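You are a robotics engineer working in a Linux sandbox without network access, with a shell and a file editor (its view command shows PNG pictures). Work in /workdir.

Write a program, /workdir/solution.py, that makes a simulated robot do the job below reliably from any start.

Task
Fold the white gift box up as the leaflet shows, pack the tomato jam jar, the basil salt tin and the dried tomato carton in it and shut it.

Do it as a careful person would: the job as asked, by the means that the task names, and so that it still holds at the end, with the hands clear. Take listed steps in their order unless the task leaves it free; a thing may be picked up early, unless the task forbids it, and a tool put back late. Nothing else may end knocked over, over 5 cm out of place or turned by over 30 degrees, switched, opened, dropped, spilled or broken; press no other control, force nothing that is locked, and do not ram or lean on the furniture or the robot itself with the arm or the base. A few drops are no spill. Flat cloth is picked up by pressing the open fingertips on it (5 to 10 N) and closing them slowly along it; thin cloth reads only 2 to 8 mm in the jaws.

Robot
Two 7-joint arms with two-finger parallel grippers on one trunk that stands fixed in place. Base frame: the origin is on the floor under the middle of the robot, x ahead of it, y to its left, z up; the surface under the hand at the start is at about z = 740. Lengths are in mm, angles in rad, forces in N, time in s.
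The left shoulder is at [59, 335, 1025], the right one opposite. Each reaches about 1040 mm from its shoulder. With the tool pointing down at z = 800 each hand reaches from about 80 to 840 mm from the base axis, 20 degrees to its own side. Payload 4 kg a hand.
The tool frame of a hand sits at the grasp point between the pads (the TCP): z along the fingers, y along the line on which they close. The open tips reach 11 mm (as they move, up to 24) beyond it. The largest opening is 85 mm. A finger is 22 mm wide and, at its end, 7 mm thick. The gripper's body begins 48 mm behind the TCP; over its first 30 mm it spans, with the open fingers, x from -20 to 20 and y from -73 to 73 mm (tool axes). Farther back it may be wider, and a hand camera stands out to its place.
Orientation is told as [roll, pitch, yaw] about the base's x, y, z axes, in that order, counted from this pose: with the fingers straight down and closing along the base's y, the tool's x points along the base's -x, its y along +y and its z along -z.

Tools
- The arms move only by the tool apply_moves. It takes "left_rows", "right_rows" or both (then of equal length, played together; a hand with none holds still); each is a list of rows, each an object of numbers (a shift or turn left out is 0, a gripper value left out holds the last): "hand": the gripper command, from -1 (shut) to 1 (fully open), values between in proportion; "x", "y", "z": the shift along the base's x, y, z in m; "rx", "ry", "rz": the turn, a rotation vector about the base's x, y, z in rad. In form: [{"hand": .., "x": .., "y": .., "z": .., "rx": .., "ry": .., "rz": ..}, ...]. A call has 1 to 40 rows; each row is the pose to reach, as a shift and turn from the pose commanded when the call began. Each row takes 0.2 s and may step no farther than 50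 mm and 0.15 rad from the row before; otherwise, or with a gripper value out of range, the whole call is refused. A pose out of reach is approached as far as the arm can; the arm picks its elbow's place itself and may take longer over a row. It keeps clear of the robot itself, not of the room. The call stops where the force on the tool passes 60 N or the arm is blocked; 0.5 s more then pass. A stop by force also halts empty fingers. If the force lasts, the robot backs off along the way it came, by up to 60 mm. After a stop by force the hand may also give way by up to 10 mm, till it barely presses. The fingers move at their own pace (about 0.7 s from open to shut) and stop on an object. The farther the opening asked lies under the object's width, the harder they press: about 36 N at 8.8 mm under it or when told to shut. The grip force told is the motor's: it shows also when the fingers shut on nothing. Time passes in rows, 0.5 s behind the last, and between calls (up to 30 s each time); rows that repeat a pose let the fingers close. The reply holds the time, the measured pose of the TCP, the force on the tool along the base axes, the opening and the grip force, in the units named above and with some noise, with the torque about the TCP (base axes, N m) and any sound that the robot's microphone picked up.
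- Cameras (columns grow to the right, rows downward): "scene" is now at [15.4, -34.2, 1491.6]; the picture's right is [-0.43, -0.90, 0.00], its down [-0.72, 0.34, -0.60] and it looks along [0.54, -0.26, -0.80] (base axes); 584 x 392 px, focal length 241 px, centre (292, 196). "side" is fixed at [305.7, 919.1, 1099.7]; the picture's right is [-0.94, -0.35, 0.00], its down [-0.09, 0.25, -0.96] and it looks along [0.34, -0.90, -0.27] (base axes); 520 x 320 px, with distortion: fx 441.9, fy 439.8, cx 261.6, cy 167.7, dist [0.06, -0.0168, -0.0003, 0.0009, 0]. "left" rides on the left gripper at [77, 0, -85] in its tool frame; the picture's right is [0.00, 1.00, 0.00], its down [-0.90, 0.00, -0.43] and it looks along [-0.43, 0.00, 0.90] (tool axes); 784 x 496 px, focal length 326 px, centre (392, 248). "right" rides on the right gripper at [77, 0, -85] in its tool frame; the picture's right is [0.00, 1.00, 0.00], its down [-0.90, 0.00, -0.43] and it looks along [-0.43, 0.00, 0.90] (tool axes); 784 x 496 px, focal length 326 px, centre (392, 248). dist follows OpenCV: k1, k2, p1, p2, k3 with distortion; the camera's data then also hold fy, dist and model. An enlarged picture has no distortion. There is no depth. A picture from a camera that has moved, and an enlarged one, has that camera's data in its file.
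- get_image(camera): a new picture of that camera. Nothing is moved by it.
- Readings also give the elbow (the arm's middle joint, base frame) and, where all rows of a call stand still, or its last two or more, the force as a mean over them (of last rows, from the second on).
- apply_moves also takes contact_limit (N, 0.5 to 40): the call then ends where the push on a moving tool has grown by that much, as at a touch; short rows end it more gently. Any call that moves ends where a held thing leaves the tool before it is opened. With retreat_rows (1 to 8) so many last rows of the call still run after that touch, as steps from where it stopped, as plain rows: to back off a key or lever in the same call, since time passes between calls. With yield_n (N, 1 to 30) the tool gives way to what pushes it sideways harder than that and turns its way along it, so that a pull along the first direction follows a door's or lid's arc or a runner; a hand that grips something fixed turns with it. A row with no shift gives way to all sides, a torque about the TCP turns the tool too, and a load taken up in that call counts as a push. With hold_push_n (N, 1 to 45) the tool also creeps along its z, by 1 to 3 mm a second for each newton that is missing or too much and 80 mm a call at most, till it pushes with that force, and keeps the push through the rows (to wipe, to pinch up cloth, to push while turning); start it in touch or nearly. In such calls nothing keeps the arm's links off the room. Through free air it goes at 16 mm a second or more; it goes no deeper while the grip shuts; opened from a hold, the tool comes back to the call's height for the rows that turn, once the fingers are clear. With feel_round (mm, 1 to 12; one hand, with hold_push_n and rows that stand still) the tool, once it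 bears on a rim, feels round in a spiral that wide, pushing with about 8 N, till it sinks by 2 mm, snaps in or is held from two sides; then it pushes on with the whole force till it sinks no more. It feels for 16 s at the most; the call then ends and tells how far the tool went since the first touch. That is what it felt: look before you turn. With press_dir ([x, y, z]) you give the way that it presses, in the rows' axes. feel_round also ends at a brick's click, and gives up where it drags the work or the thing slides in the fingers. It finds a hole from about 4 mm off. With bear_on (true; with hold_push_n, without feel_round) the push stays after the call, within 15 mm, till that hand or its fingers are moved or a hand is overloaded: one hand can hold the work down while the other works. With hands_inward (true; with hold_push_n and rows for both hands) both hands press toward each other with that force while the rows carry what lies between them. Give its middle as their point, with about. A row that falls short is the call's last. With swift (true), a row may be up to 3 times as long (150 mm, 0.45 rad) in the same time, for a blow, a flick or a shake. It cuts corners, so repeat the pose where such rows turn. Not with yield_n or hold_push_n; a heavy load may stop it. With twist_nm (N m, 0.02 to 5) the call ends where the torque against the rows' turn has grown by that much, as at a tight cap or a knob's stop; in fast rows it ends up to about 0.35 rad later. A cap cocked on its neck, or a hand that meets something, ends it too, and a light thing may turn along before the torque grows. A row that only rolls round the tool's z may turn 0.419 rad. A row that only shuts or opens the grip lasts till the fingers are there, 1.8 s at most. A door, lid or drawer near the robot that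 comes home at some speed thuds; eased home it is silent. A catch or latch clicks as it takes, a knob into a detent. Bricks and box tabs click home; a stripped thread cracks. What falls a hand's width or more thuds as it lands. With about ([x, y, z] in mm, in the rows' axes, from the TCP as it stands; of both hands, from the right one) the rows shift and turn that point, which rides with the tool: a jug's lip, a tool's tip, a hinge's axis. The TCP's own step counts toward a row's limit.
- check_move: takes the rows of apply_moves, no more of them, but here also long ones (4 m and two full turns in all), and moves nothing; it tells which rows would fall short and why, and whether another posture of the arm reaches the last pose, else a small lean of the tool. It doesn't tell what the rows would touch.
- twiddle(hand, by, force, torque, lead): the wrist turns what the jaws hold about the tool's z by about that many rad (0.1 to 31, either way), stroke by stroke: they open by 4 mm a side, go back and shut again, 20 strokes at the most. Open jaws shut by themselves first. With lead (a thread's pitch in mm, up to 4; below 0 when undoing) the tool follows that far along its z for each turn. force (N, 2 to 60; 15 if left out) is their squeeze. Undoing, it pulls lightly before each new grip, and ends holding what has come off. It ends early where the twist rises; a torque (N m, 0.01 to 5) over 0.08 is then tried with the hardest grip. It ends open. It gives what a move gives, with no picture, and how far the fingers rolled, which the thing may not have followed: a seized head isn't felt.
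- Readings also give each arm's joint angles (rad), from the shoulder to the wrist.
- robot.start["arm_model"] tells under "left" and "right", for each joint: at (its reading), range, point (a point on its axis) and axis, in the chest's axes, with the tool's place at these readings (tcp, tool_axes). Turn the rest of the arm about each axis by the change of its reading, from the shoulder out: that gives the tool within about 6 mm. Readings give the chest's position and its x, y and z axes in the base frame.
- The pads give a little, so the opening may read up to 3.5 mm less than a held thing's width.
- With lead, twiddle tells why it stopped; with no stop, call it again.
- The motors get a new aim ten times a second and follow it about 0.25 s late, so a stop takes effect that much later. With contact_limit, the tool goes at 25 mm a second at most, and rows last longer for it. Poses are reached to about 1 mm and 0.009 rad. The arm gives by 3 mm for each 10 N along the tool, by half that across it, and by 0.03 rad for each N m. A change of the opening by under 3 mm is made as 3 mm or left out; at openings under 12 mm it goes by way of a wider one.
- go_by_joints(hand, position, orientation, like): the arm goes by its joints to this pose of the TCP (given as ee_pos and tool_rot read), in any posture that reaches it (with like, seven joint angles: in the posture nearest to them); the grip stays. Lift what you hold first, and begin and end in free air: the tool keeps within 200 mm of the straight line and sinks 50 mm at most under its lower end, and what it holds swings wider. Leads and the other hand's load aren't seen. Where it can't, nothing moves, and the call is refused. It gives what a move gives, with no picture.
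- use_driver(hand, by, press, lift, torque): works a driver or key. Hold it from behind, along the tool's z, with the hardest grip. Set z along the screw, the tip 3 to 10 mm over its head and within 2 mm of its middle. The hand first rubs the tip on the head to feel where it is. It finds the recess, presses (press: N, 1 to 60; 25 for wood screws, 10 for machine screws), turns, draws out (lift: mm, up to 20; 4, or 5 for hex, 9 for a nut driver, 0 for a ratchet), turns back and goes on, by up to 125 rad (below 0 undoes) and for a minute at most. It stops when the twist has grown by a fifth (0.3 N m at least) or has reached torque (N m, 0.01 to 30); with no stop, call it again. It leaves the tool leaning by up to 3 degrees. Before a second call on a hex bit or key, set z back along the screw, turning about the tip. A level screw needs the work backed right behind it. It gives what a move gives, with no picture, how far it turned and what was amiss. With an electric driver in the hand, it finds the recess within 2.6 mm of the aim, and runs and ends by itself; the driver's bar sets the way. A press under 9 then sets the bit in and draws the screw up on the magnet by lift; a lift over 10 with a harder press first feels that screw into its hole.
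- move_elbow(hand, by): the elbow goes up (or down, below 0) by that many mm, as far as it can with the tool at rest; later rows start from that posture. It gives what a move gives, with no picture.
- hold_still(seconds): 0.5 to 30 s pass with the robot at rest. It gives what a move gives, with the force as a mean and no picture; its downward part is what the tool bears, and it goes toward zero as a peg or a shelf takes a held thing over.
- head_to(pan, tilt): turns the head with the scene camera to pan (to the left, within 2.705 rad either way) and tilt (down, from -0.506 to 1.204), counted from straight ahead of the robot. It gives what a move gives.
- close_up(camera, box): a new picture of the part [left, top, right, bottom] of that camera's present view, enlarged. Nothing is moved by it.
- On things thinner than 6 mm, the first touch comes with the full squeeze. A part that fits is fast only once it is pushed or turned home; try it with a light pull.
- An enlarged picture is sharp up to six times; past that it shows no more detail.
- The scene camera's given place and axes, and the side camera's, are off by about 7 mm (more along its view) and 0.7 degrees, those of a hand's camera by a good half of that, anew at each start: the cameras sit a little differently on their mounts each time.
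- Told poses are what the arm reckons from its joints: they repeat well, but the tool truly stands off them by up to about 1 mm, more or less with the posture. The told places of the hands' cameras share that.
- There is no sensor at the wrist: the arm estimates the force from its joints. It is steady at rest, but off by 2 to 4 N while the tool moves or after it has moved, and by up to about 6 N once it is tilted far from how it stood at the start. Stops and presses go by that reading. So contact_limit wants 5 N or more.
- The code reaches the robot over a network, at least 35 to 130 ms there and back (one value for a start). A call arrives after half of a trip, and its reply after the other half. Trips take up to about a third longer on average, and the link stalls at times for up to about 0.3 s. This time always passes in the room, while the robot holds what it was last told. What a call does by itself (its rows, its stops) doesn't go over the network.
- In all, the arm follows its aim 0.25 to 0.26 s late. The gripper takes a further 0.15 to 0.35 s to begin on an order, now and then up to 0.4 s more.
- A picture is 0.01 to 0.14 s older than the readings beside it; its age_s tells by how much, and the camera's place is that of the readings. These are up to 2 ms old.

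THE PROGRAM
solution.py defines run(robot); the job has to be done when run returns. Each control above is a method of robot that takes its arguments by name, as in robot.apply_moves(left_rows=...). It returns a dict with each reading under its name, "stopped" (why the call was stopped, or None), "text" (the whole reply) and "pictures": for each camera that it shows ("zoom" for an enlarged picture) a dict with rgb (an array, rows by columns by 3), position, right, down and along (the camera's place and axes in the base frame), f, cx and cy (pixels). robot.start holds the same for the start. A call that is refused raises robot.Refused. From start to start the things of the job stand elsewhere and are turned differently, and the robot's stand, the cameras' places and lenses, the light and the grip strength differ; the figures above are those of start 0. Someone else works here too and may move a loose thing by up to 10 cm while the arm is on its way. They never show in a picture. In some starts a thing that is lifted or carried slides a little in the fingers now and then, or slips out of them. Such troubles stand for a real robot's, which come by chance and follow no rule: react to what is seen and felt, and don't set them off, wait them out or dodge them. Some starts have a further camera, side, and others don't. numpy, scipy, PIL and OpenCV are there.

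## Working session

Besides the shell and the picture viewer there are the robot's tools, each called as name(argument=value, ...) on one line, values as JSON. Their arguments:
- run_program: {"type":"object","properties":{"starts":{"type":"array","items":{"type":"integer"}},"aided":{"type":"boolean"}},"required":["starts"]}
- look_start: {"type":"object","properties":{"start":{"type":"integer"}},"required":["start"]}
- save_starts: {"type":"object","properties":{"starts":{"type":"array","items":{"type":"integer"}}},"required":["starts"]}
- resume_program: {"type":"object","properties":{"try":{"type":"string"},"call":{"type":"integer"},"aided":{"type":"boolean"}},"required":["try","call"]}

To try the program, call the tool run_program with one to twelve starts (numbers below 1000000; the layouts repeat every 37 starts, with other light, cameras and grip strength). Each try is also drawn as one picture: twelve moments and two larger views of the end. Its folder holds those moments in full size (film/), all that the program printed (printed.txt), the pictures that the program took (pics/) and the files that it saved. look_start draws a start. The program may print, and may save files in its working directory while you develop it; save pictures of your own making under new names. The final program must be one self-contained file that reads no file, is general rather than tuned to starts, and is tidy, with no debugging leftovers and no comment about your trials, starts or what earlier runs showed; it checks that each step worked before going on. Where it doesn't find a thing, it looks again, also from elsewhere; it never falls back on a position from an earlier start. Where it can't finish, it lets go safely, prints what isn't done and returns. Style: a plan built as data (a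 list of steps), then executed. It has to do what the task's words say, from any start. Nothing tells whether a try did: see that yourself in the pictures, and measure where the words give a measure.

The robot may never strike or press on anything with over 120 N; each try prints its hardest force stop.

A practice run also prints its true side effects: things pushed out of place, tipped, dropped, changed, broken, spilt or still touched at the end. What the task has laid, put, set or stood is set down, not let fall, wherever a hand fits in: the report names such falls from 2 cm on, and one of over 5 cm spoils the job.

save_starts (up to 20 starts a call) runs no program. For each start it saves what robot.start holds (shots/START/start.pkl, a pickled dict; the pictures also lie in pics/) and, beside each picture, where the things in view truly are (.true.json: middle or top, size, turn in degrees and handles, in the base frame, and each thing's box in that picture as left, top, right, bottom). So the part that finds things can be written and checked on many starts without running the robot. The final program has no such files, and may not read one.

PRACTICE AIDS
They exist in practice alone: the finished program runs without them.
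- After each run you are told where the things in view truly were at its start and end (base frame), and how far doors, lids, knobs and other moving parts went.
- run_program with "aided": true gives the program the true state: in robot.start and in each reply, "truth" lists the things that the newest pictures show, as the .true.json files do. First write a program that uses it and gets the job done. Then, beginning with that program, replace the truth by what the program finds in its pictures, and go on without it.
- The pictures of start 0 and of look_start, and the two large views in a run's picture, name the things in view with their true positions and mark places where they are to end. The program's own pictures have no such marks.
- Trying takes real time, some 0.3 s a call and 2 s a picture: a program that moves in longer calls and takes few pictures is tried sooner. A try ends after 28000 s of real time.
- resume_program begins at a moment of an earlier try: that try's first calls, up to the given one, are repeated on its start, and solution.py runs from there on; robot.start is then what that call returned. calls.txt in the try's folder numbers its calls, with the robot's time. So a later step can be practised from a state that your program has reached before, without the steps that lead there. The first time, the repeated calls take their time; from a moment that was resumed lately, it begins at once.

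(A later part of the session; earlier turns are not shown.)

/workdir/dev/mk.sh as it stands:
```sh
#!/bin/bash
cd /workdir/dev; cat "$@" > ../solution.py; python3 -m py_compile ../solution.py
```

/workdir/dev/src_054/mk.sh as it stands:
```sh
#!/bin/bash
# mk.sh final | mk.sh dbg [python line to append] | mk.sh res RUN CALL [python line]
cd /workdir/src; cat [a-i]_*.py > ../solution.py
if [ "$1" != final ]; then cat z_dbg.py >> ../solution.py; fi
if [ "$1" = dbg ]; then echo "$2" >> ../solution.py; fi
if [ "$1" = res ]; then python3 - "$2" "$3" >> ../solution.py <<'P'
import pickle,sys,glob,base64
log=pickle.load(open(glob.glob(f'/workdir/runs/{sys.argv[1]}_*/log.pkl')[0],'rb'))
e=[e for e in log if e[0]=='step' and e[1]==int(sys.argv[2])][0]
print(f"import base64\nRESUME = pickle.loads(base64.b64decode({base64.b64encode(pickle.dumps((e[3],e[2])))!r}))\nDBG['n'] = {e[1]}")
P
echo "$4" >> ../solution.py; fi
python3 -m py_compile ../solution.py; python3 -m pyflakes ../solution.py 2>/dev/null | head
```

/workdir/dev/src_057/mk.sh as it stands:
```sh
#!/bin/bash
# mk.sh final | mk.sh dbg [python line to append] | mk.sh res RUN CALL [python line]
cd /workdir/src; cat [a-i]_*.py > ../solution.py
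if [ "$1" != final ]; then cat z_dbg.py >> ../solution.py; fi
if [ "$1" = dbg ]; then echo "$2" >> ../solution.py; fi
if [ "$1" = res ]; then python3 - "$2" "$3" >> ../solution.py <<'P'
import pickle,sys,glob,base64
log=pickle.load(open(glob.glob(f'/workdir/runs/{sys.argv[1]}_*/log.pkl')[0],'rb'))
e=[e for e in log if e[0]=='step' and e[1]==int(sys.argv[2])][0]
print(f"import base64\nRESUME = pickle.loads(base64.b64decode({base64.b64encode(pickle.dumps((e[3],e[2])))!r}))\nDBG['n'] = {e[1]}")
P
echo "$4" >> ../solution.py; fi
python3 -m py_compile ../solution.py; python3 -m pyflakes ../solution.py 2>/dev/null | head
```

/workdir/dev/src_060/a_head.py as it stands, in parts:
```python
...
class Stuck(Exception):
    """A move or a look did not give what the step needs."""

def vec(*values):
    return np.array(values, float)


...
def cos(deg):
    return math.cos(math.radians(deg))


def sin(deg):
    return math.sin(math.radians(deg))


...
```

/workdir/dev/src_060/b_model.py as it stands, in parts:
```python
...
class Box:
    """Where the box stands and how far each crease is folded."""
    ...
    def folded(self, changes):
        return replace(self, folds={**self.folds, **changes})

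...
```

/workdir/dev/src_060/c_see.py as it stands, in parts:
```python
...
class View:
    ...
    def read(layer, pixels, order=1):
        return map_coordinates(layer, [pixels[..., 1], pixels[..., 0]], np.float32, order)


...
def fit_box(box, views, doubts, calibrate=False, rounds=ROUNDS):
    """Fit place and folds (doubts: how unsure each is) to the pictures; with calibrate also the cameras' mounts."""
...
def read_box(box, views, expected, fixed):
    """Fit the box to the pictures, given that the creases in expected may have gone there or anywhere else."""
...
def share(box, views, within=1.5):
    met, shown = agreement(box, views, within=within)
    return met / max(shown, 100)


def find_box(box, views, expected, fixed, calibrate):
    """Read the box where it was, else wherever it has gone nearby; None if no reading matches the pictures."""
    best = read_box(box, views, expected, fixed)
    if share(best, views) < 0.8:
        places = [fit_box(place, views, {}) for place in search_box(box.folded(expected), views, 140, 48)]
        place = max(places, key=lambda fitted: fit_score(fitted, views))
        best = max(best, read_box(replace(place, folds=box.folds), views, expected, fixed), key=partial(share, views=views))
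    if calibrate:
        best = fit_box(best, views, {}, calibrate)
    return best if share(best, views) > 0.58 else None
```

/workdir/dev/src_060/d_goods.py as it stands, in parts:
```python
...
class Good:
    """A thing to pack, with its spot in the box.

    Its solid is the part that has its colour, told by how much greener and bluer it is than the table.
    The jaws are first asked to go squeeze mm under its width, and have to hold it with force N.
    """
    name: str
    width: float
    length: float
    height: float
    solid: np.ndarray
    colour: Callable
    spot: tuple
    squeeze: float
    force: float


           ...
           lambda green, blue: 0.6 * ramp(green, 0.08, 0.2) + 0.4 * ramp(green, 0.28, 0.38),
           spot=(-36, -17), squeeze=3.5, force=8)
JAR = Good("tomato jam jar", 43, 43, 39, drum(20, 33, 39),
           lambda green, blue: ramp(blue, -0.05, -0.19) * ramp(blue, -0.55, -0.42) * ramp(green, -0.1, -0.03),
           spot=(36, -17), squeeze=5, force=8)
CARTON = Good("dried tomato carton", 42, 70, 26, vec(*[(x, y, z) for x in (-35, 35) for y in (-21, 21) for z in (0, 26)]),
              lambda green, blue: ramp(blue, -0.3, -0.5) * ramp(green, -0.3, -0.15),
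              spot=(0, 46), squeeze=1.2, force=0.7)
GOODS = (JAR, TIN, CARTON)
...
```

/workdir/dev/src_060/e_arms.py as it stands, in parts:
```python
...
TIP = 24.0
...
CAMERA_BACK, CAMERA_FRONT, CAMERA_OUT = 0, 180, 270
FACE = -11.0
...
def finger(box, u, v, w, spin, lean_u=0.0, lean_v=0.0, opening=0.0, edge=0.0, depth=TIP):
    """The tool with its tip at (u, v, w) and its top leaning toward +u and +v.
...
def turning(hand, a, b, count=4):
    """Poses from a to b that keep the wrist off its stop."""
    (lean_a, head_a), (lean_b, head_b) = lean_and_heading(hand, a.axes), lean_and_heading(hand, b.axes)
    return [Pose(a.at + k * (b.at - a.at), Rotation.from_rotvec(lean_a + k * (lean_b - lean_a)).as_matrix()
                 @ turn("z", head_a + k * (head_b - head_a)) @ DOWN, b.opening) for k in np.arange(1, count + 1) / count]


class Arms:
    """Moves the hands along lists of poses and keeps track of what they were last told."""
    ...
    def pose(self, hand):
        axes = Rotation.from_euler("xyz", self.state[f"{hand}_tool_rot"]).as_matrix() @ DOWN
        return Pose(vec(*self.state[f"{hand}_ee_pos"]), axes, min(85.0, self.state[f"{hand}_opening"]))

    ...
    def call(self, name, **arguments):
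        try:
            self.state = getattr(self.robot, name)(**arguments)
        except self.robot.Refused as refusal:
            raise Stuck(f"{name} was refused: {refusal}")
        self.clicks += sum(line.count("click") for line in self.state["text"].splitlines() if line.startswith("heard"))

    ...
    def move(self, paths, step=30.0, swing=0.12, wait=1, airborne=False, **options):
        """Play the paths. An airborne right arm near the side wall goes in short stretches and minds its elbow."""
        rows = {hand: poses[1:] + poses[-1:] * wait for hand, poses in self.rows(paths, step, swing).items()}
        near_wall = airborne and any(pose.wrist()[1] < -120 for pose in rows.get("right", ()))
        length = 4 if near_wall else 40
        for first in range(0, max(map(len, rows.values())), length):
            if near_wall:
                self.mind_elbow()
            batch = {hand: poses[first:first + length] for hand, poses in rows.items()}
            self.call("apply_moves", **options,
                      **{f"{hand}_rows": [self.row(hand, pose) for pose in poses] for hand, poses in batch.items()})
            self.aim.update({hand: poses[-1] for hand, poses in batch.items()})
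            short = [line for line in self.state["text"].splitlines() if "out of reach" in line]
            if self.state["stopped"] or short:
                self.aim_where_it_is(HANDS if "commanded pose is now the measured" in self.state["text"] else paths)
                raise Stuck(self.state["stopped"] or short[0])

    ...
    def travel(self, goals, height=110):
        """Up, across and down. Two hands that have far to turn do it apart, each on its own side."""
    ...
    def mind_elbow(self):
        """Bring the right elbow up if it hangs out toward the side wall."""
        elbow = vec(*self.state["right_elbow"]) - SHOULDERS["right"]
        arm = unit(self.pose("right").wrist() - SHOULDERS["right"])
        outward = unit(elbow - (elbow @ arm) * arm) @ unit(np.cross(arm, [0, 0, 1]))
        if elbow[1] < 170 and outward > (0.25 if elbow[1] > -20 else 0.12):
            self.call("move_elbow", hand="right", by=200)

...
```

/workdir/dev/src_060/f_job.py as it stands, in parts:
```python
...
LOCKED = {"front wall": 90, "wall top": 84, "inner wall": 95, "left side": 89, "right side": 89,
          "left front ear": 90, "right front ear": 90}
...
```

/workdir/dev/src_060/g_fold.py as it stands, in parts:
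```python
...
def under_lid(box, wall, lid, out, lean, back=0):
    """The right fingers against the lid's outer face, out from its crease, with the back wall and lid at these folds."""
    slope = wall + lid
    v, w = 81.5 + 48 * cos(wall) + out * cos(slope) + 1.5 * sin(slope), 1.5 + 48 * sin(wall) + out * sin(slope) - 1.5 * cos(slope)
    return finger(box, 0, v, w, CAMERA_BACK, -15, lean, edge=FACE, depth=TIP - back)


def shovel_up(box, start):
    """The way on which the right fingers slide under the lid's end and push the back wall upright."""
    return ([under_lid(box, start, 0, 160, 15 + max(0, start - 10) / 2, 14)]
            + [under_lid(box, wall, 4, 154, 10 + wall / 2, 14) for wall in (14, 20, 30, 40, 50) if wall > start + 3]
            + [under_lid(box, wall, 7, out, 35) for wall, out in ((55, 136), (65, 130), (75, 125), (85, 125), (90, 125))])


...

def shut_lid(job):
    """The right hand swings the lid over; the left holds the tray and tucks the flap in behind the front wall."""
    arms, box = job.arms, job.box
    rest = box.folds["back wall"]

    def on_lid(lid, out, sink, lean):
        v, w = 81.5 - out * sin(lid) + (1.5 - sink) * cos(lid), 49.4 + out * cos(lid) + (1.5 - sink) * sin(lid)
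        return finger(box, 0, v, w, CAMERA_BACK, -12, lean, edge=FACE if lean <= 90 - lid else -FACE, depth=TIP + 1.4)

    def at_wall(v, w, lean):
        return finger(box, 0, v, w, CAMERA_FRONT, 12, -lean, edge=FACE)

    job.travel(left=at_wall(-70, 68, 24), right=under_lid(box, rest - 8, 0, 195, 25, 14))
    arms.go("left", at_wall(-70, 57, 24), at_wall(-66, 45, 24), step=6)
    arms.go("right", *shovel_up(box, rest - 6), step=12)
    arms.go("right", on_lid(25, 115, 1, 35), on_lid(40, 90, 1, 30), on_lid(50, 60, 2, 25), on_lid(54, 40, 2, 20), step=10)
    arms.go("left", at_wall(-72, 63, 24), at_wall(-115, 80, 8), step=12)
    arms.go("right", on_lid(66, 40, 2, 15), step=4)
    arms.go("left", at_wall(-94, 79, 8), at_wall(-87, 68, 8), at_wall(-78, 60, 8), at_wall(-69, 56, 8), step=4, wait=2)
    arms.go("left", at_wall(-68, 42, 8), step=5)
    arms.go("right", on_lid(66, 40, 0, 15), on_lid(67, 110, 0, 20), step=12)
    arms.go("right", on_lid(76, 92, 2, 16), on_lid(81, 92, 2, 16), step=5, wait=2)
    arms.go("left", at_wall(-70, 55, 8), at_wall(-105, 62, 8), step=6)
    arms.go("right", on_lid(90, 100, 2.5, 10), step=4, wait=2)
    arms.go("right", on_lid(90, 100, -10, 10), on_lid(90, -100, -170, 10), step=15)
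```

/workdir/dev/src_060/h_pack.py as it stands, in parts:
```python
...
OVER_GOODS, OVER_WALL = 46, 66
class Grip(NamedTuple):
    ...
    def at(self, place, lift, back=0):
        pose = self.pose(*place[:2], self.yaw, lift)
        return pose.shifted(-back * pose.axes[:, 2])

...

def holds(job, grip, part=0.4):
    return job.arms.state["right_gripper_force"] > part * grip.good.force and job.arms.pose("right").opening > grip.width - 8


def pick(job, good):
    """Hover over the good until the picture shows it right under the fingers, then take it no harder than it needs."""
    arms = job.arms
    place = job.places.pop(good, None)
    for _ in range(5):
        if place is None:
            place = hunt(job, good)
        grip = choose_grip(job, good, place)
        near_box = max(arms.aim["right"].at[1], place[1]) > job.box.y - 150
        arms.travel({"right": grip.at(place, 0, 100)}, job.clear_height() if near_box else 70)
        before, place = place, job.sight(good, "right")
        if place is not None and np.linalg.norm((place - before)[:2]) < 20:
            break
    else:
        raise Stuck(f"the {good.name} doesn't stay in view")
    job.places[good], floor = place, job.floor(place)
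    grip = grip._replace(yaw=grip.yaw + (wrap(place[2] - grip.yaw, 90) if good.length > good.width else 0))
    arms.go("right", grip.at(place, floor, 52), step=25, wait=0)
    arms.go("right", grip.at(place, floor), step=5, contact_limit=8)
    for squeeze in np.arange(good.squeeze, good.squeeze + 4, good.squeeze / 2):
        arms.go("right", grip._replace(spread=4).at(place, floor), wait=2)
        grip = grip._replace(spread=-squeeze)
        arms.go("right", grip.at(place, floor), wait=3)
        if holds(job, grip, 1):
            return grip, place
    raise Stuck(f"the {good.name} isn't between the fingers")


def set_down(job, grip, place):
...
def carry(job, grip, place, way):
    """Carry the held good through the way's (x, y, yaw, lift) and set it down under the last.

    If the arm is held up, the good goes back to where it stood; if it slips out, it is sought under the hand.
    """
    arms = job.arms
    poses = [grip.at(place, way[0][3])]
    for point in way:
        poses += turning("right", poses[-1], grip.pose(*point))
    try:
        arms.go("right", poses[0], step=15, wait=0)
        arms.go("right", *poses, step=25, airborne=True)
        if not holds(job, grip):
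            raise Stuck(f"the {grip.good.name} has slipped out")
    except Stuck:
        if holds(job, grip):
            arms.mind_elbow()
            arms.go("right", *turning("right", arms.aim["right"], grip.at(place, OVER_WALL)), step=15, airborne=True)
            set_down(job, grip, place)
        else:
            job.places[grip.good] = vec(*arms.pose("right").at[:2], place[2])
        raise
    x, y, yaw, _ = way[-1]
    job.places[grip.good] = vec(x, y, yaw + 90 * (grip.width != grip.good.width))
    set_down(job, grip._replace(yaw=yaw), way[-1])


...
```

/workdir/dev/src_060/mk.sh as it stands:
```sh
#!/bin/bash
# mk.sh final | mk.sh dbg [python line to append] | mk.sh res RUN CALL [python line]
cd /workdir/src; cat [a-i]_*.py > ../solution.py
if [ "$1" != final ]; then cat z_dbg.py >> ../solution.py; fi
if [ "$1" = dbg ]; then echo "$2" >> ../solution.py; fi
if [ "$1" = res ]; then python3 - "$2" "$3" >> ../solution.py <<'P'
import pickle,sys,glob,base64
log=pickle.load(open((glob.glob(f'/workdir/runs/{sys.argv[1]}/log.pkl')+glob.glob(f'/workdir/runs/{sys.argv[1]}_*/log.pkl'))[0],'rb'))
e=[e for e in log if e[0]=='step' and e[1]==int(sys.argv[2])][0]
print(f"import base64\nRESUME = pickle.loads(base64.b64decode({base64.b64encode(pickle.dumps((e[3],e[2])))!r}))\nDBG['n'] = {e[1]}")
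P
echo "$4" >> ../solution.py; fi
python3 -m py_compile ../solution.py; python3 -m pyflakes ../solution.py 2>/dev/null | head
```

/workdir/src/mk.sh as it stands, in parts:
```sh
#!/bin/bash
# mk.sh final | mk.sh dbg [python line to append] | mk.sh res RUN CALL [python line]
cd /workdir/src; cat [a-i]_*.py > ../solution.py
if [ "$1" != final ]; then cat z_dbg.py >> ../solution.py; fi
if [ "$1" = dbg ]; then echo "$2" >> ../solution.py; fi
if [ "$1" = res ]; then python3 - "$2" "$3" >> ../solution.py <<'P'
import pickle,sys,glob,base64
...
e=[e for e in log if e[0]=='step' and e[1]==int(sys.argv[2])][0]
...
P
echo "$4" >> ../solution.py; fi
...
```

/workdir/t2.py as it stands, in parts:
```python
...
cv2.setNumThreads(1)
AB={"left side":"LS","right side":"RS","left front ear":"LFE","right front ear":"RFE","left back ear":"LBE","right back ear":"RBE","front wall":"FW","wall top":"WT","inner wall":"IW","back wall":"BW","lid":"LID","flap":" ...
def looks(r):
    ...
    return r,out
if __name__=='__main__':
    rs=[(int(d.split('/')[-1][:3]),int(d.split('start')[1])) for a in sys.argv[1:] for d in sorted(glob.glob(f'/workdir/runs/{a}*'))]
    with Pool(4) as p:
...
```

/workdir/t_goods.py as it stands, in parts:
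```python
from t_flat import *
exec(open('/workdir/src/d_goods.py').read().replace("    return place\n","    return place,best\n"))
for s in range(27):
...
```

View /workdir/v.png

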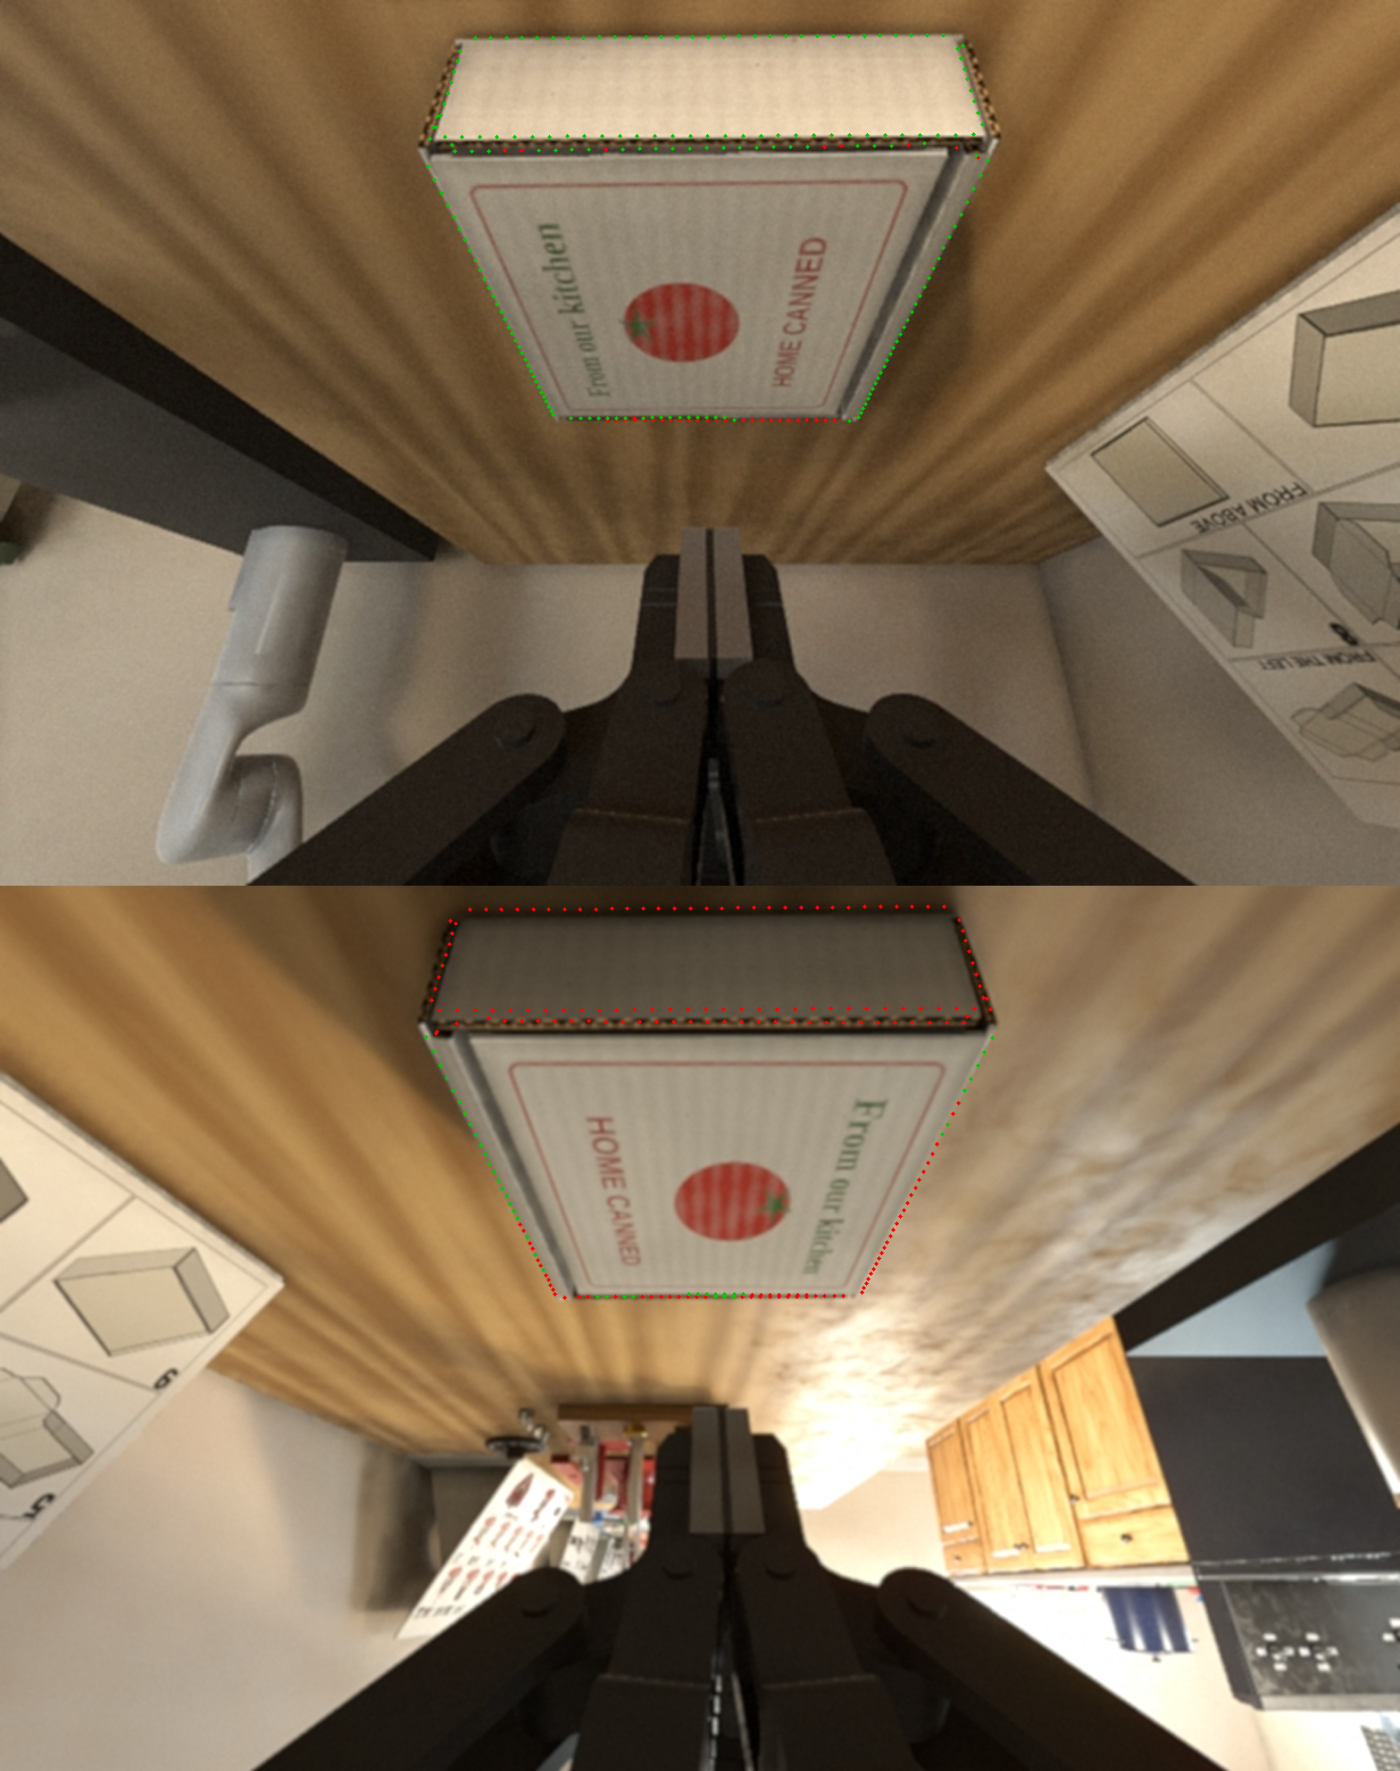

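```bash
cd /workdir; cat t4.py; python3 t4.py 05 2>&1 | tail -20; python3 t4.py 06 2>&1 | tail; cat > t3.py <<'E'
from t2 import *
def one(r):
    out=[]
    for e,views,t in looks(r):
        if e[1]<45: continue
        views=views(); ex=e[3] or {}
        b=read_box(Box(*e[2]),views,ex,LOCKED if e[2][3]['wall top']==84 else ())
        s=[share(b,[v]) for v in views]
        w=fit_box(replace(b,x=b.x+25,y=b.y-20),views,{})
        ok=np.hypot(w.x-b.x,w.y-b.y)<3
        out.append((max(s),min(s),share(b,views),0 if ok else max(share(w,[v]) for v in views)))
    out=np.array(out)
    return r,np.round(np.sort(out[:,0])[:3],2),np.round(np.sort(out[:,2])[:3],2),np.round(out[:,3].max(),2)
if __name__=='__main__':
    rs=[(int(d.split('/')[-1][:3]),int(d.split('start')[1])) for a in sys.argv[1:] for d in sorted(glob.glob(f'/workdir/runs/{a}*'))]
    with Pool(4) as p:
        for o in p.imap(one,rs): print(*o)
E
time python3 t3.py 060 057
```

```text
from tl import *
import re
for d in sorted(glob.glob('/workdir/runs/%s*'%sys.argv[1])):
    try: L=[e for e in pickle.load(open(d+'/log.pkl','rb')) if e[0]=='pic']
    except Exception as e: continue
    last={}; out=[]
    for e in L:
        for k,v in e[5].items():
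            if k in last and np.linalg.norm(np.array(v[:2])-last[k][:2])>12 and v[1]<60: out.append((e[1],k[-6:],np.round(last[k][:3]).tolist(),np.round(v[:3]).tolist()))
            last[k]=v
    prev=None;step=''
    for l in open(d+'/moves.txt'):
        if l.startswith('=='): step=l[3:].strip()
        m=re.search(r' box(-?\d+),(-?\d+),(-?\d+)',l)
        if m:
            p=np.array([int(x) for x in m.groups()])
            if prev is not None and np.linalg.norm((p-prev)[:2])>12 and 'drag_blank' not in l and 'shift_tray' not in l: out.append((l.split()[0],l.split()[2],prev.tolist(),p.tolist()))
            prev=p
    print(os.path.basename(d),out)
056_start21 []
056_start25 []
056_start7 []
057_start1 []
057_start10 []
057_start13 []
057_start16 []
057_start21 []
057_start25 [(253, 'lt tin', [942.0, -69.0, 753.0], [682.0, -239.0, 753.0])]
057_start3 []
057_start7 []
058_start13 []
059_start25 []
059_start39 []
059_start42 []
059_start45 []
059_start49 []
059_start51 []
059_start57 [(58, 'am jar', [530.0, -51.0, 759.0], [527.0, -29.0, 759.0])]
059_start7 []
060_start45 []
060_start49 [(318, 'lt tin', [747.0, -98.0, 753.0], [660.0, -63.0, 753.0])]
060_start51 []
060_start57 []
060_start7 [(319, 'carton', [577.0, -222.0, 753.0], [483.0, -215.0, 753.0])]
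061_start42 []
062_start25 []
062_start42 []
062_start45 []
062_start51 []
(60, 13) [0.8  0.88 0.88] [0.7  0.82 0.82] 0.19
(60, 25) [0.76 0.76 0.78] [0.68 0.73 0.75] 0.2
(60, 42) [0.67 0.89 0.9 ] [0.62 0.85 0.87] 0.18
(60, 45) [0.83 0.91 0.91] [0.6  0.83 0.85] 0.18
(60, 49) [0.81 0.83 0.86] [0.51 0.79 0.81] 0.39
(60, 51) [0.89 0.91 0.91] [0.7  0.87 0.88] 0.5
(60, 57) [0.87 0.88 0.89] [0.74 0.87 0.87] 0.21
(60, 7) [0.69 0.87 0.87] [0.66 0.85 0.86] 0.17
(57, 1) [0.88 0.88 0.9 ] [0.87 0.87 0.89] 0.21
(57, 10) [0.92 0.92 0.93] [0.83 0.88 0.89] 0.24
(57, 13) [0.89 0.89 0.89] [0.81 0.83 0.84] 0.21
(57, 16) [0.7  0.74 0.8 ] [0.66 0.74 0.75] 0.24
(57, 21) [0.85 0.86 0.88] [0.8  0.81 0.82] 0.21
(57, 25) [0.84 0.85 0.85] [0.77 0.77 0.8 ] 0.21
(57, 3) [0.8  0.88 0.89] [0.77 0.78 0.79] 0.23
(57, 7) [0.87 0.89 0.9 ] [0.86 0.86 0.86] 0.26
real	3m17.754s
user	6m10.398s
sys	0m3.224s
```

```bash
cd /workdir/src; python3 - <<'P'
import re
def sub(f,a,b):
    s=open(f).read(); assert s.count(a)==1,(f,a,s.count(a)); open(f,'w').write(s.replace(a,b))
sub('c_see.py','''    return best if share(best, views) > 0.58 else None''','''    return best if max(share(best, [view]) for view in views) > 0.58 else None''')
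sub('d_goods.py','''    The jaws are first asked to go squeeze mm under its width, and have to hold it with force N.''',
'''    The jaws are asked to go under its width by one squeeze after the other, until they hold it with force N.''')
sub('d_goods.py','    squeeze: float\n','    squeezes: tuple\n')
sub('d_goods.py','squeeze=3.5, force=8','squeezes=(3.5, 5, 7), force=8')
sub('d_goods.py','squeeze=5, force=8','squeezes=(5, 7, 9), force=8')
sub('d_goods.py','squeeze=1.2, force=0.7','squeezes=(1, 1.3, 1.7, 2.1, 2.6), force=0.4')
sub('h_pack.py','''def holds(job, grip, part=0.4):
    return job.arms.state["right_gripper_force"] > part * grip.good.force and job.arms.pose("right").opening > grip.width - 8
''','''def grip_force(arms):
    readings = []
    for _ in range(3):
        arms.call("hold_still", seconds=0.5)
        readings.append(arms.state["right_gripper_force"])
    return np.mean(readings)
''')
sub('h_pack.py','''    for squeeze in np.arange(good.squeeze, good.squeeze + 4, good.squeeze / 2):
        arms.go("right", grip._replace(spread=4).at(place, floor), wait=2)
        grip = grip._replace(spread=-squeeze)
        arms.go("right", grip.at(place, floor), wait=3)
        if holds(job, grip, 1):
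            return grip, place
''','''    for squeeze in good.squeezes:
        grip = grip._replace(spread=-squeeze)
        with suppress(Lost):
            arms.go("right", grip.at(place, floor), wait=3)
        if grip_force(arms) > good.force:
            return grip, place
        arms.go("right", grip._replace(spread=8).at(place, floor), wait=3)
''')
sub('h_pack.py','''        if not holds(job, grip):
            raise Stuck(f"the {grip.good.name} has slipped out")
    except Stuck:
        if holds(job, grip):
            arms.mind_elbow()
            arms.go("right", *turning("right", arms.aim["right"], grip.at(place, OVER_WALL)), step=15, airborne=True)
            set_down(job, grip, place)
        else:
            job.places[grip.good] = vec(*arms.pose("right").at[:2], place[2])
        raise
''','''    except Lost:
        job.places[grip.good] = vec(*arms.pose("right").at[:2], place[2])
        raise
    except Stuck:
        arms.mind_elbow()
        arms.go("right", *turning("right", arms.aim["right"], grip.at(place, OVER_WALL)), step=15, airborne=True)
        set_down(job, grip, place)
        raise
''')
sub('a_head.py','''def vec(*values):''','''class Lost(Stuck):
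    """What the fingers held has left them."""


def vec(*values):''')
sub('e_arms.py','''                raise Stuck(self.state["stopped"] or short[0])''','''                why = self.state["stopped"] or short[0]
                raise Lost(why) if "left the tool" in why else Stuck(why)''')
sub('g_fold.py','''def shovel_up(box, start):
    """The way on which the right fingers slide under the lid's end and push the back wall upright."""
    return ([under_lid(box, start, 0, 160, 15 + max(0, start - 10) / 2, 14)]
            + [under_lid(box, wall, 4, 154, 10 + wall / 2, 14) for wall in (14, 20, 30, 40, 50) if wall > start + 3]
            + [under_lid(box, wall, 7, out, 35) for wall, out in ((55, 136), (65, 130), (75, 125), (85, 125), (90, 125))])
''','''def shovel_up(box, start, lid=0):
    """The way on which the right fingers slide under the lid's end and push the back wall upright."""
    if lid > 15:
        return [under_lid(box, wall, lid, 120, 35) for wall in np.linspace(start, 90, 5)]
    return ([under_lid(box, start, 0, 160, 15 + max(0, start - 10) / 2, 14)]
            + [under_lid(box, wall, 4, 154, 10 + wall / 2, 14) for wall in (14, 20, 30, 40, 50) if wall > start + 3]
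            + [under_lid(box, wall, 7, out, 35) for wall, out in ((55, 136), (65, 130), (75, 125), (85, 125), (90, 125))])
''')
s=open('g_fold.py').read()
i=s.index('def shut_lid(job):')
s=s[:i]+'''def on_lid(box, lid, out, sink, lean):
    """The right fingers on the lid, out from its crease and sunk into it, with the back wall upright."""
    v, w = 81.5 - out * sin(lid) + (1.5 - sink) * cos(lid), 49.4 + out * cos(lid) + (1.5 - sink) * sin(lid)
    return finger(box, 0, v, w, CAMERA_BACK, -12, lean, edge=FACE if lean <= 90 - lid else -FACE, depth=TIP + 1.4)


def swing_lid(job):
    """The right hand swings the lid over; the left holds the tray and tucks the flap in behind the front wall."""
    arms, box = job.arms, job.box
    wall, lid, over = box.folds["back wall"], box.folds["lid"], partial(on_lid, box)

    def at_wall(v, w, lean):
        return finger(box, 0, v, w, CAMERA_FRONT, 12, -lean, edge=FACE)

    behind = under_lid(box, wall - 12, lid, 130, 35) if lid > 15 else under_lid(box, wall - 8, 0, 195, 25, 14)
    job.travel(left=at_wall(-70, 68, 24), right=behind)
    arms.go("left", at_wall(-70, 57, 24), at_wall(-66, 45, 24), step=6)
    job.box = box.folded({"back wall": 50, "lid": 35})
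    arms.go("right", *shovel_up(box, wall - 6, lid), step=12)
    arms.go("right", over(max(25, lid), 115, 1, 35), over(max(40, lid), 90, 1, 30), over(50, 60, 2, 25), over(54, 40, 2, 20), step=10)
    arms.go("left", at_wall(-72, 63, 24), at_wall(-115, 80, 8), step=12)
    arms.go("right", over(66, 40, 2, 15), step=4)
    arms.go("left", at_wall(-94, 79, 8), at_wall(-87, 68, 8), at_wall(-78, 60, 8), at_wall(-69, 56, 8), step=4, wait=2)
    arms.go("left", at_wall(-68, 42, 8), step=5)
    arms.go("right", over(66, 40, 0, 15), over(67, 110, 0, 20), step=12)
    arms.go("right", over(76, 92, 2, 16), over(81, 92, 2, 16), step=5, wait=2)
    arms.go("left", at_wall(-70, 55, 8), at_wall(-105, 62, 8), step=6)


def shut_lid(job):
    """Swing the lid over, unless it already lies in the tray's mouth, and press it home."""
    over = partial(on_lid, job.box)
    if job.box.folds["back wall"] + job.box.folds["lid"] < 160:
        swing_lid(job)
    else:
        job.travel(left=finger(job.box, 250, 20, 170, CAMERA_OUT, 15), right=over(70, 100, -15, 10))
    job.arms.go("right", over(90, 100, 2.5, 10), step=4, wait=2)
    job.arms.go("right", over(90, 100, -10, 10), over(90, -100, -190, 10), step=15)
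'''
open('g_fold.py','w').write(s)
P
cat > x_exp.py <<'E'
_sw = swing_lid; CNT = [0]
_g = Arms.go
def go(self, hand, *poses, **how):
    _g(self, hand, *poses, **how)
    f = sys._getframe(1)
    if f.f_code.co_name == "swing_lid":
        CNT[0] += 1
        if CNT[0] == 6: raise Stuck("test abort")
Arms.go = go
OVERRIDE=False
E
./mk.sh res 060_start13 320 "$(cat x_exp.py)"
```

```text
(no output)
```

resume_program(try="runs/060_start13", call=320, aided=true)

```text
start 13: the program ran to its end; ended at 798 s after 68 calls; force stops 0; side effects: none; picture: runs/063_start13/film.png
truly, at the start (base frame, mm): white gift box middle [600.0, 50.0, 741.0], turned 31.0 degrees; tomato jam jar middle [572.0, -159.0, 759.0], turned 79.0 degrees; white gift box inside top [599.0, 51.0, 743.0], turned 31.0 degrees; basil salt tin middle [730.0, -282.0, 753.0], turned 122.0 degrees; dried tomato carton middle [782.0, -169.0, 753.0], turned 60.0 degrees; white gift box left lid wing middle [406.0, 178.0, 741.0], turned to 0.0 degrees (shut 90.0, open 0.0); white gift box left back ear middle [451.0, 83.0, 741.0], turned to 0.0 degrees (shut 90.0, open 0.0); white gift box lid middle [494.0, 227.0, 741.0], turned to 0.0 degrees (shut 90.0, open 0.0); white gift box back wall middle [546.0, 140.0, 741.0], turned to -0.0 degrees (shut 90.0, open 0.0); white gift box lid flap middle [445.0, 309.0, 741.0], turned to 0.0 degrees (shut 90.0, open 0.0); white gift box left side middle [505.0, -7.0, 741.0], turned to 0.0 degrees (shut 90.0, open 0.0); white gift box right lid wing middle [579.0, 281.0, 741.0], turned to 0.0 degrees (shut 90.0, open 0.0); white gift box right back ear middle [641.0, 197.0, 741.0], turned to 0.0 degrees (shut 90.0, open 0.0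); white gift box right side middle [695.0, 107.0, 741.0], turned to 0.0 degrees (shut 90.0, open 0.0); white gift box left front ear middle [560.0, -99.0, 741.0], turned to -0.0 degrees (shut 90.0, open 0.0); white gift box front wall middle [654.0, -41.0, 741.0], turned to -0.0 degrees (shut 90.0, open 0.0)
truly, at the end (base frame, mm): white gift box middle [551.0, 169.0, 741.0], turned 90.0 degrees; tomato jam jar middle [566.0, 206.0, 762.0], turned 130.0 degrees; white gift box inside top [549.0, 169.0, 743.0], turned 90.0 degrees; basil salt tin middle [567.0, 133.0, 756.0], turned -132.0 degrees; dried tomato carton middle [503.0, 170.0, 756.0], turned 90.0 degrees; white gift box right lid wing middle [546.0, 250.0, 771.0], turned to 92.9 degrees (shut 90.0, open 0.0); white gift box left lid wing middle [547.0, 88.0, 771.0], turned to 92.4 degrees (shut 90.0, open 0.0); white gift box right side middle [550.0, 256.0, 766.0], turned to 89.2 degrees (shut 90.0, open 0.0); white gift box left side middle [551.0, 82.0, 766.0], turned to 89.2 degrees (shut 90.0, open 0.0); white gift box lid middle [543.0, 169.0, 790.0], turned to 92.5 degrees (shut 90.0, open 0.0); white gift box right back ear middle [472.0, 229.0, 766.0], turned to 89.9 degrees (shut 90.0, open 0.0); white gift box left back ear middle [472.0, 109.0, 766.0], turned to 90.0 degrees (shut 90.0, open 0.0); white gift box right front ear middle [629.0, 227.0, 766.0], turned to 89.6 degrees (shut 90.0, open 0.0); white gift box wall top middle [629.0, 169.0, 790.0], turned to 84.6 degrees (shut 90.0, open 0.0); white gift box left front ear middle [629.0, 112.0, 766.0], turned to 89.6 degrees (shut 90.0, open 0.0); white gift box lid flap middle [621.0, 169.0, 770.0], turned to 87.1 degrees (shut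 90.0, open 0.0)
truly, parts that move: white gift box left lid wing turns from 90 (shut) to 0 (open) degrees: 0 at the start, 0 to 172 on the way, 92.4 at the end; white gift box left back ear turns from 90 (shut) to 0 (open) degrees: 0 at the start, -70.8 to 172 on the way, 90 at the end; white gift box lid turns from 90 (shut) to 0 (open) degrees: 0 at the start, -1.3 to 92.5 on the way, 92.5 at the end; white gift box back wall turns from 90 (shut) to 0 (open) degrees: -0 at the start, -2.5 to 90.5 on the way, 87.4 at the end; white gift box lid flap turns from 90 (shut) to 0 (open) degrees: 0 at the start, 0 to 105.7 on the way, 87.1 at the end; white gift box left side turns from 90 (shut) to 0 (open) degrees: 0 at the start, 0 to 159.8 on the way, 89.2 at the end; white gift box right lid wing turns from 90 (shut) to 0 (open) degrees: 0 at the start, 0 to 172 on the way, 92.9 at the end; white gift box right back ear turns from 90 (shut) to 0 (open) degrees: 0 at the start, -76.2 to 171.6 on the way, 89.9 at the end
shut the lid: test abort
The box is folded, packed and shut.
```

```bash
cd /workdir; cut -c1-230 runs/063_start13/moves.txt | sed -E 's/ elb-[0-9]+//'
```

```text
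== shut the lid
322 t=669.1 swing_lid:1056 L[0.6,-79.3,62.7] e1.4 f[0,-1,0] R[2.2,298.9,102.0] e1.6 f[-1,-2,2] box549,169,90,0 LID=-0 FL=55
323 t=670.9 swing_lid:1057 L[0.3,-79.0,51.8] e11.6 f[0,-2,18] R[2.1,299.1,102.5] e1.7 f[-1,-2,2] box549,169,90,0
324 t=676.6 swing_lid:1059 L[0.3,-79.1,51.8] e11.7 f[0,-2,18] R[-1.5,77.3,168.4] e1.8 f[-1,-2,3] box549,169,90,0 LID=7
325 t=680.2 swing_lid:1060 L[0.3,-79.1,51.8] e11.7 f[0,-2,18] R[-1.2,61.0,71.8] e2.4 f[-1,-2,4] box549,169,90,0 BW=90 LID=50 RBE=91
326 t=682.2 swing_lid:1061 L[0.3,-125.6,78.5] e0.5 f[1,0,0] R[-1.1,60.6,71.3] e1.8 f[-1,-1,3] box549,169,90,0
327 t=683.7 swing_lid:1062 L[0.3,-125.8,78.7] e0.5 f[1,0,0] R[-1.1,56.3,65.2] e1.8 f[0,0,4] box549,169,90,0 LID=63
328 t=688.1 swing_lid:1063 L[0.7,-79.9,54.3] e0.8 f[-1,-3,1] R[-1.1,56.7,65.7] e2.4 f[-1,0,4] box549,169,90,0 FL=92
329 t=689.3 back_off:638 L[0.8,-79.7,54.3] e0.2 f[-1,-2,1] R[-2.2,57.5,66.0] e1.4 f[0,-1,2] box549,169,90,0
330 t=690.4 back_off:638 L[0.8,-79.8,54.3] e0.1 f[0,-2,1] R[-2.2,57.6,66.1] e1.5 f[0,-1,2] box549,169,90,0
331 t=692.4 back_off:638 L[11.6,-86.0,103.0] e0.8 f[-1,1,0] R[-12.1,69.9,113.3] e0.9 f[-1,-2,2] box549,169,90,0 BW=74 LID=45 FL=56
345 t=712.2 views_of_box:675 L[80.4,-0.1,169.7] e0.9 f[1,2,1] R[-80.9,1.0,170.6] e1.2 f[-2,-2,2] box549,169,90,0 BW=47 LID=34
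  look 550,168,90.4 BW=48 LID=33 FL=51 err 0.7,-0.7,0.4 ag369/504
360 t=745.1 swing_lid:1056 L[-0.2,-78.6,63.1] e1.5 f[0,1,1] R[-1.2,176.6,144.9] e1.7 f[-1,-3,3] box549,169,90,0
361 t=747.0 swing_lid:1057 L[-0.3,-78.7,51.8] e11.6 f[1,-1,17] R[-1.2,176.6,145.4] e1.8 f[-1,-2,3] box549,169,90,0
362 t=750.6 swing_lid:1059 L[-0.3,-78.7,51.8] e11.6 f[1,-1,17] R[-1.2,26.6,145.0] e1.6 f[-1,-2,3] box549,169,90,0 LID=47
363 t=753.5 swing_lid:1060 L[-0.3,-78.7,51.8] e11.6 f[1,-1,17] R[-1.3,60.7,70.7] e1.7 f[0,-2,4] box549,169,90,0 BW=88 LID=58
364 t=755.5 swing_lid:1061 L[0.3,-125.2,78.2] e0.7 f[-1,1,0] R[-1.2,60.2,70.9] e1.5 f[0,-2,4] box549,169,90,0
365 t=756.9 swing_lid:1062 L[0.3,-125.1,78.5] e0.8 f[-1,1,0] R[-1.6,56.6,64.8] e1.9 f[-1,-1,5] box549,169,90,0 BW=90 LID=64
366 t=761.4 swing_lid:1063 L[0.4,-78.9,54.4] e1.0 f[-1,-2,0] R[-1.6,57.3,65.1] e2.5 f[-2,0,6] box549,169,90,0 FL=95
367 t=762.8 swing_lid:1064 L[0.2,-79.6,51.3] e10.8 f[1,3,18] R[-1.6,56.9,64.5] e1.9 f[0,-1,4] box549,169,90,0
368 t=765.0 swing_lid:1065 L[0.6,-80.8,51.2] e10.9 f[1,1,16] R[-0.7,-5.6,92.9] e3.2 f[0,1,5] box550,169,90,0
369 t=767.3 swing_lid:1066 L[0.5,-80.9,51.1] e10.9 f[1,1,16] R[-0.7,-18.1,70.8] e3.6 f[-2,1,5] box550,169,90,0 LID=78 FL=105
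370 t=769.9 swing_lid:1067 L[0.4,-114.6,60.0] e1.3 f[1,1,1] R[-1.3,-18.8,68.6] e1.6 f[-2,-1,3] box551,169,90,0 LID=81 FL=95
371 t=772.0 shut_lid:1077 L[0.4,-114.7,60.4] e1.2 f[0,1,1] R[-0.8,-28.2,53.1] e1.8 f[-1,-2,4] box551,169,90,0 LID=92 FL=87
372 t=776.6 shut_lid:1078 L[0.4,-114.6,60.3] e1.3 f[0,0,1] R[-1.3,171.9,245.1] e1.7 f[0,-4,1] box551,169,90,0
386 t=797.2 views_of_box:675 L[80.9,-0.3,169.6] e1.0 f[0,0,1] R[-81.1,1.8,170.1] e1.8 f[0,-2,2] box551,169,90,0 BW=87
  look 551,169,90.7 BW=88 LID=92 FL=44 err 0.0,-0.3,0.7 FL:44!87 LBE:75!90 RBE:74!90 RW:87!92 ag342/445
```

```bash
cd /workdir/src; ./mk.sh dbg "OVERRIDE=False"
```

```text
(no output)
```

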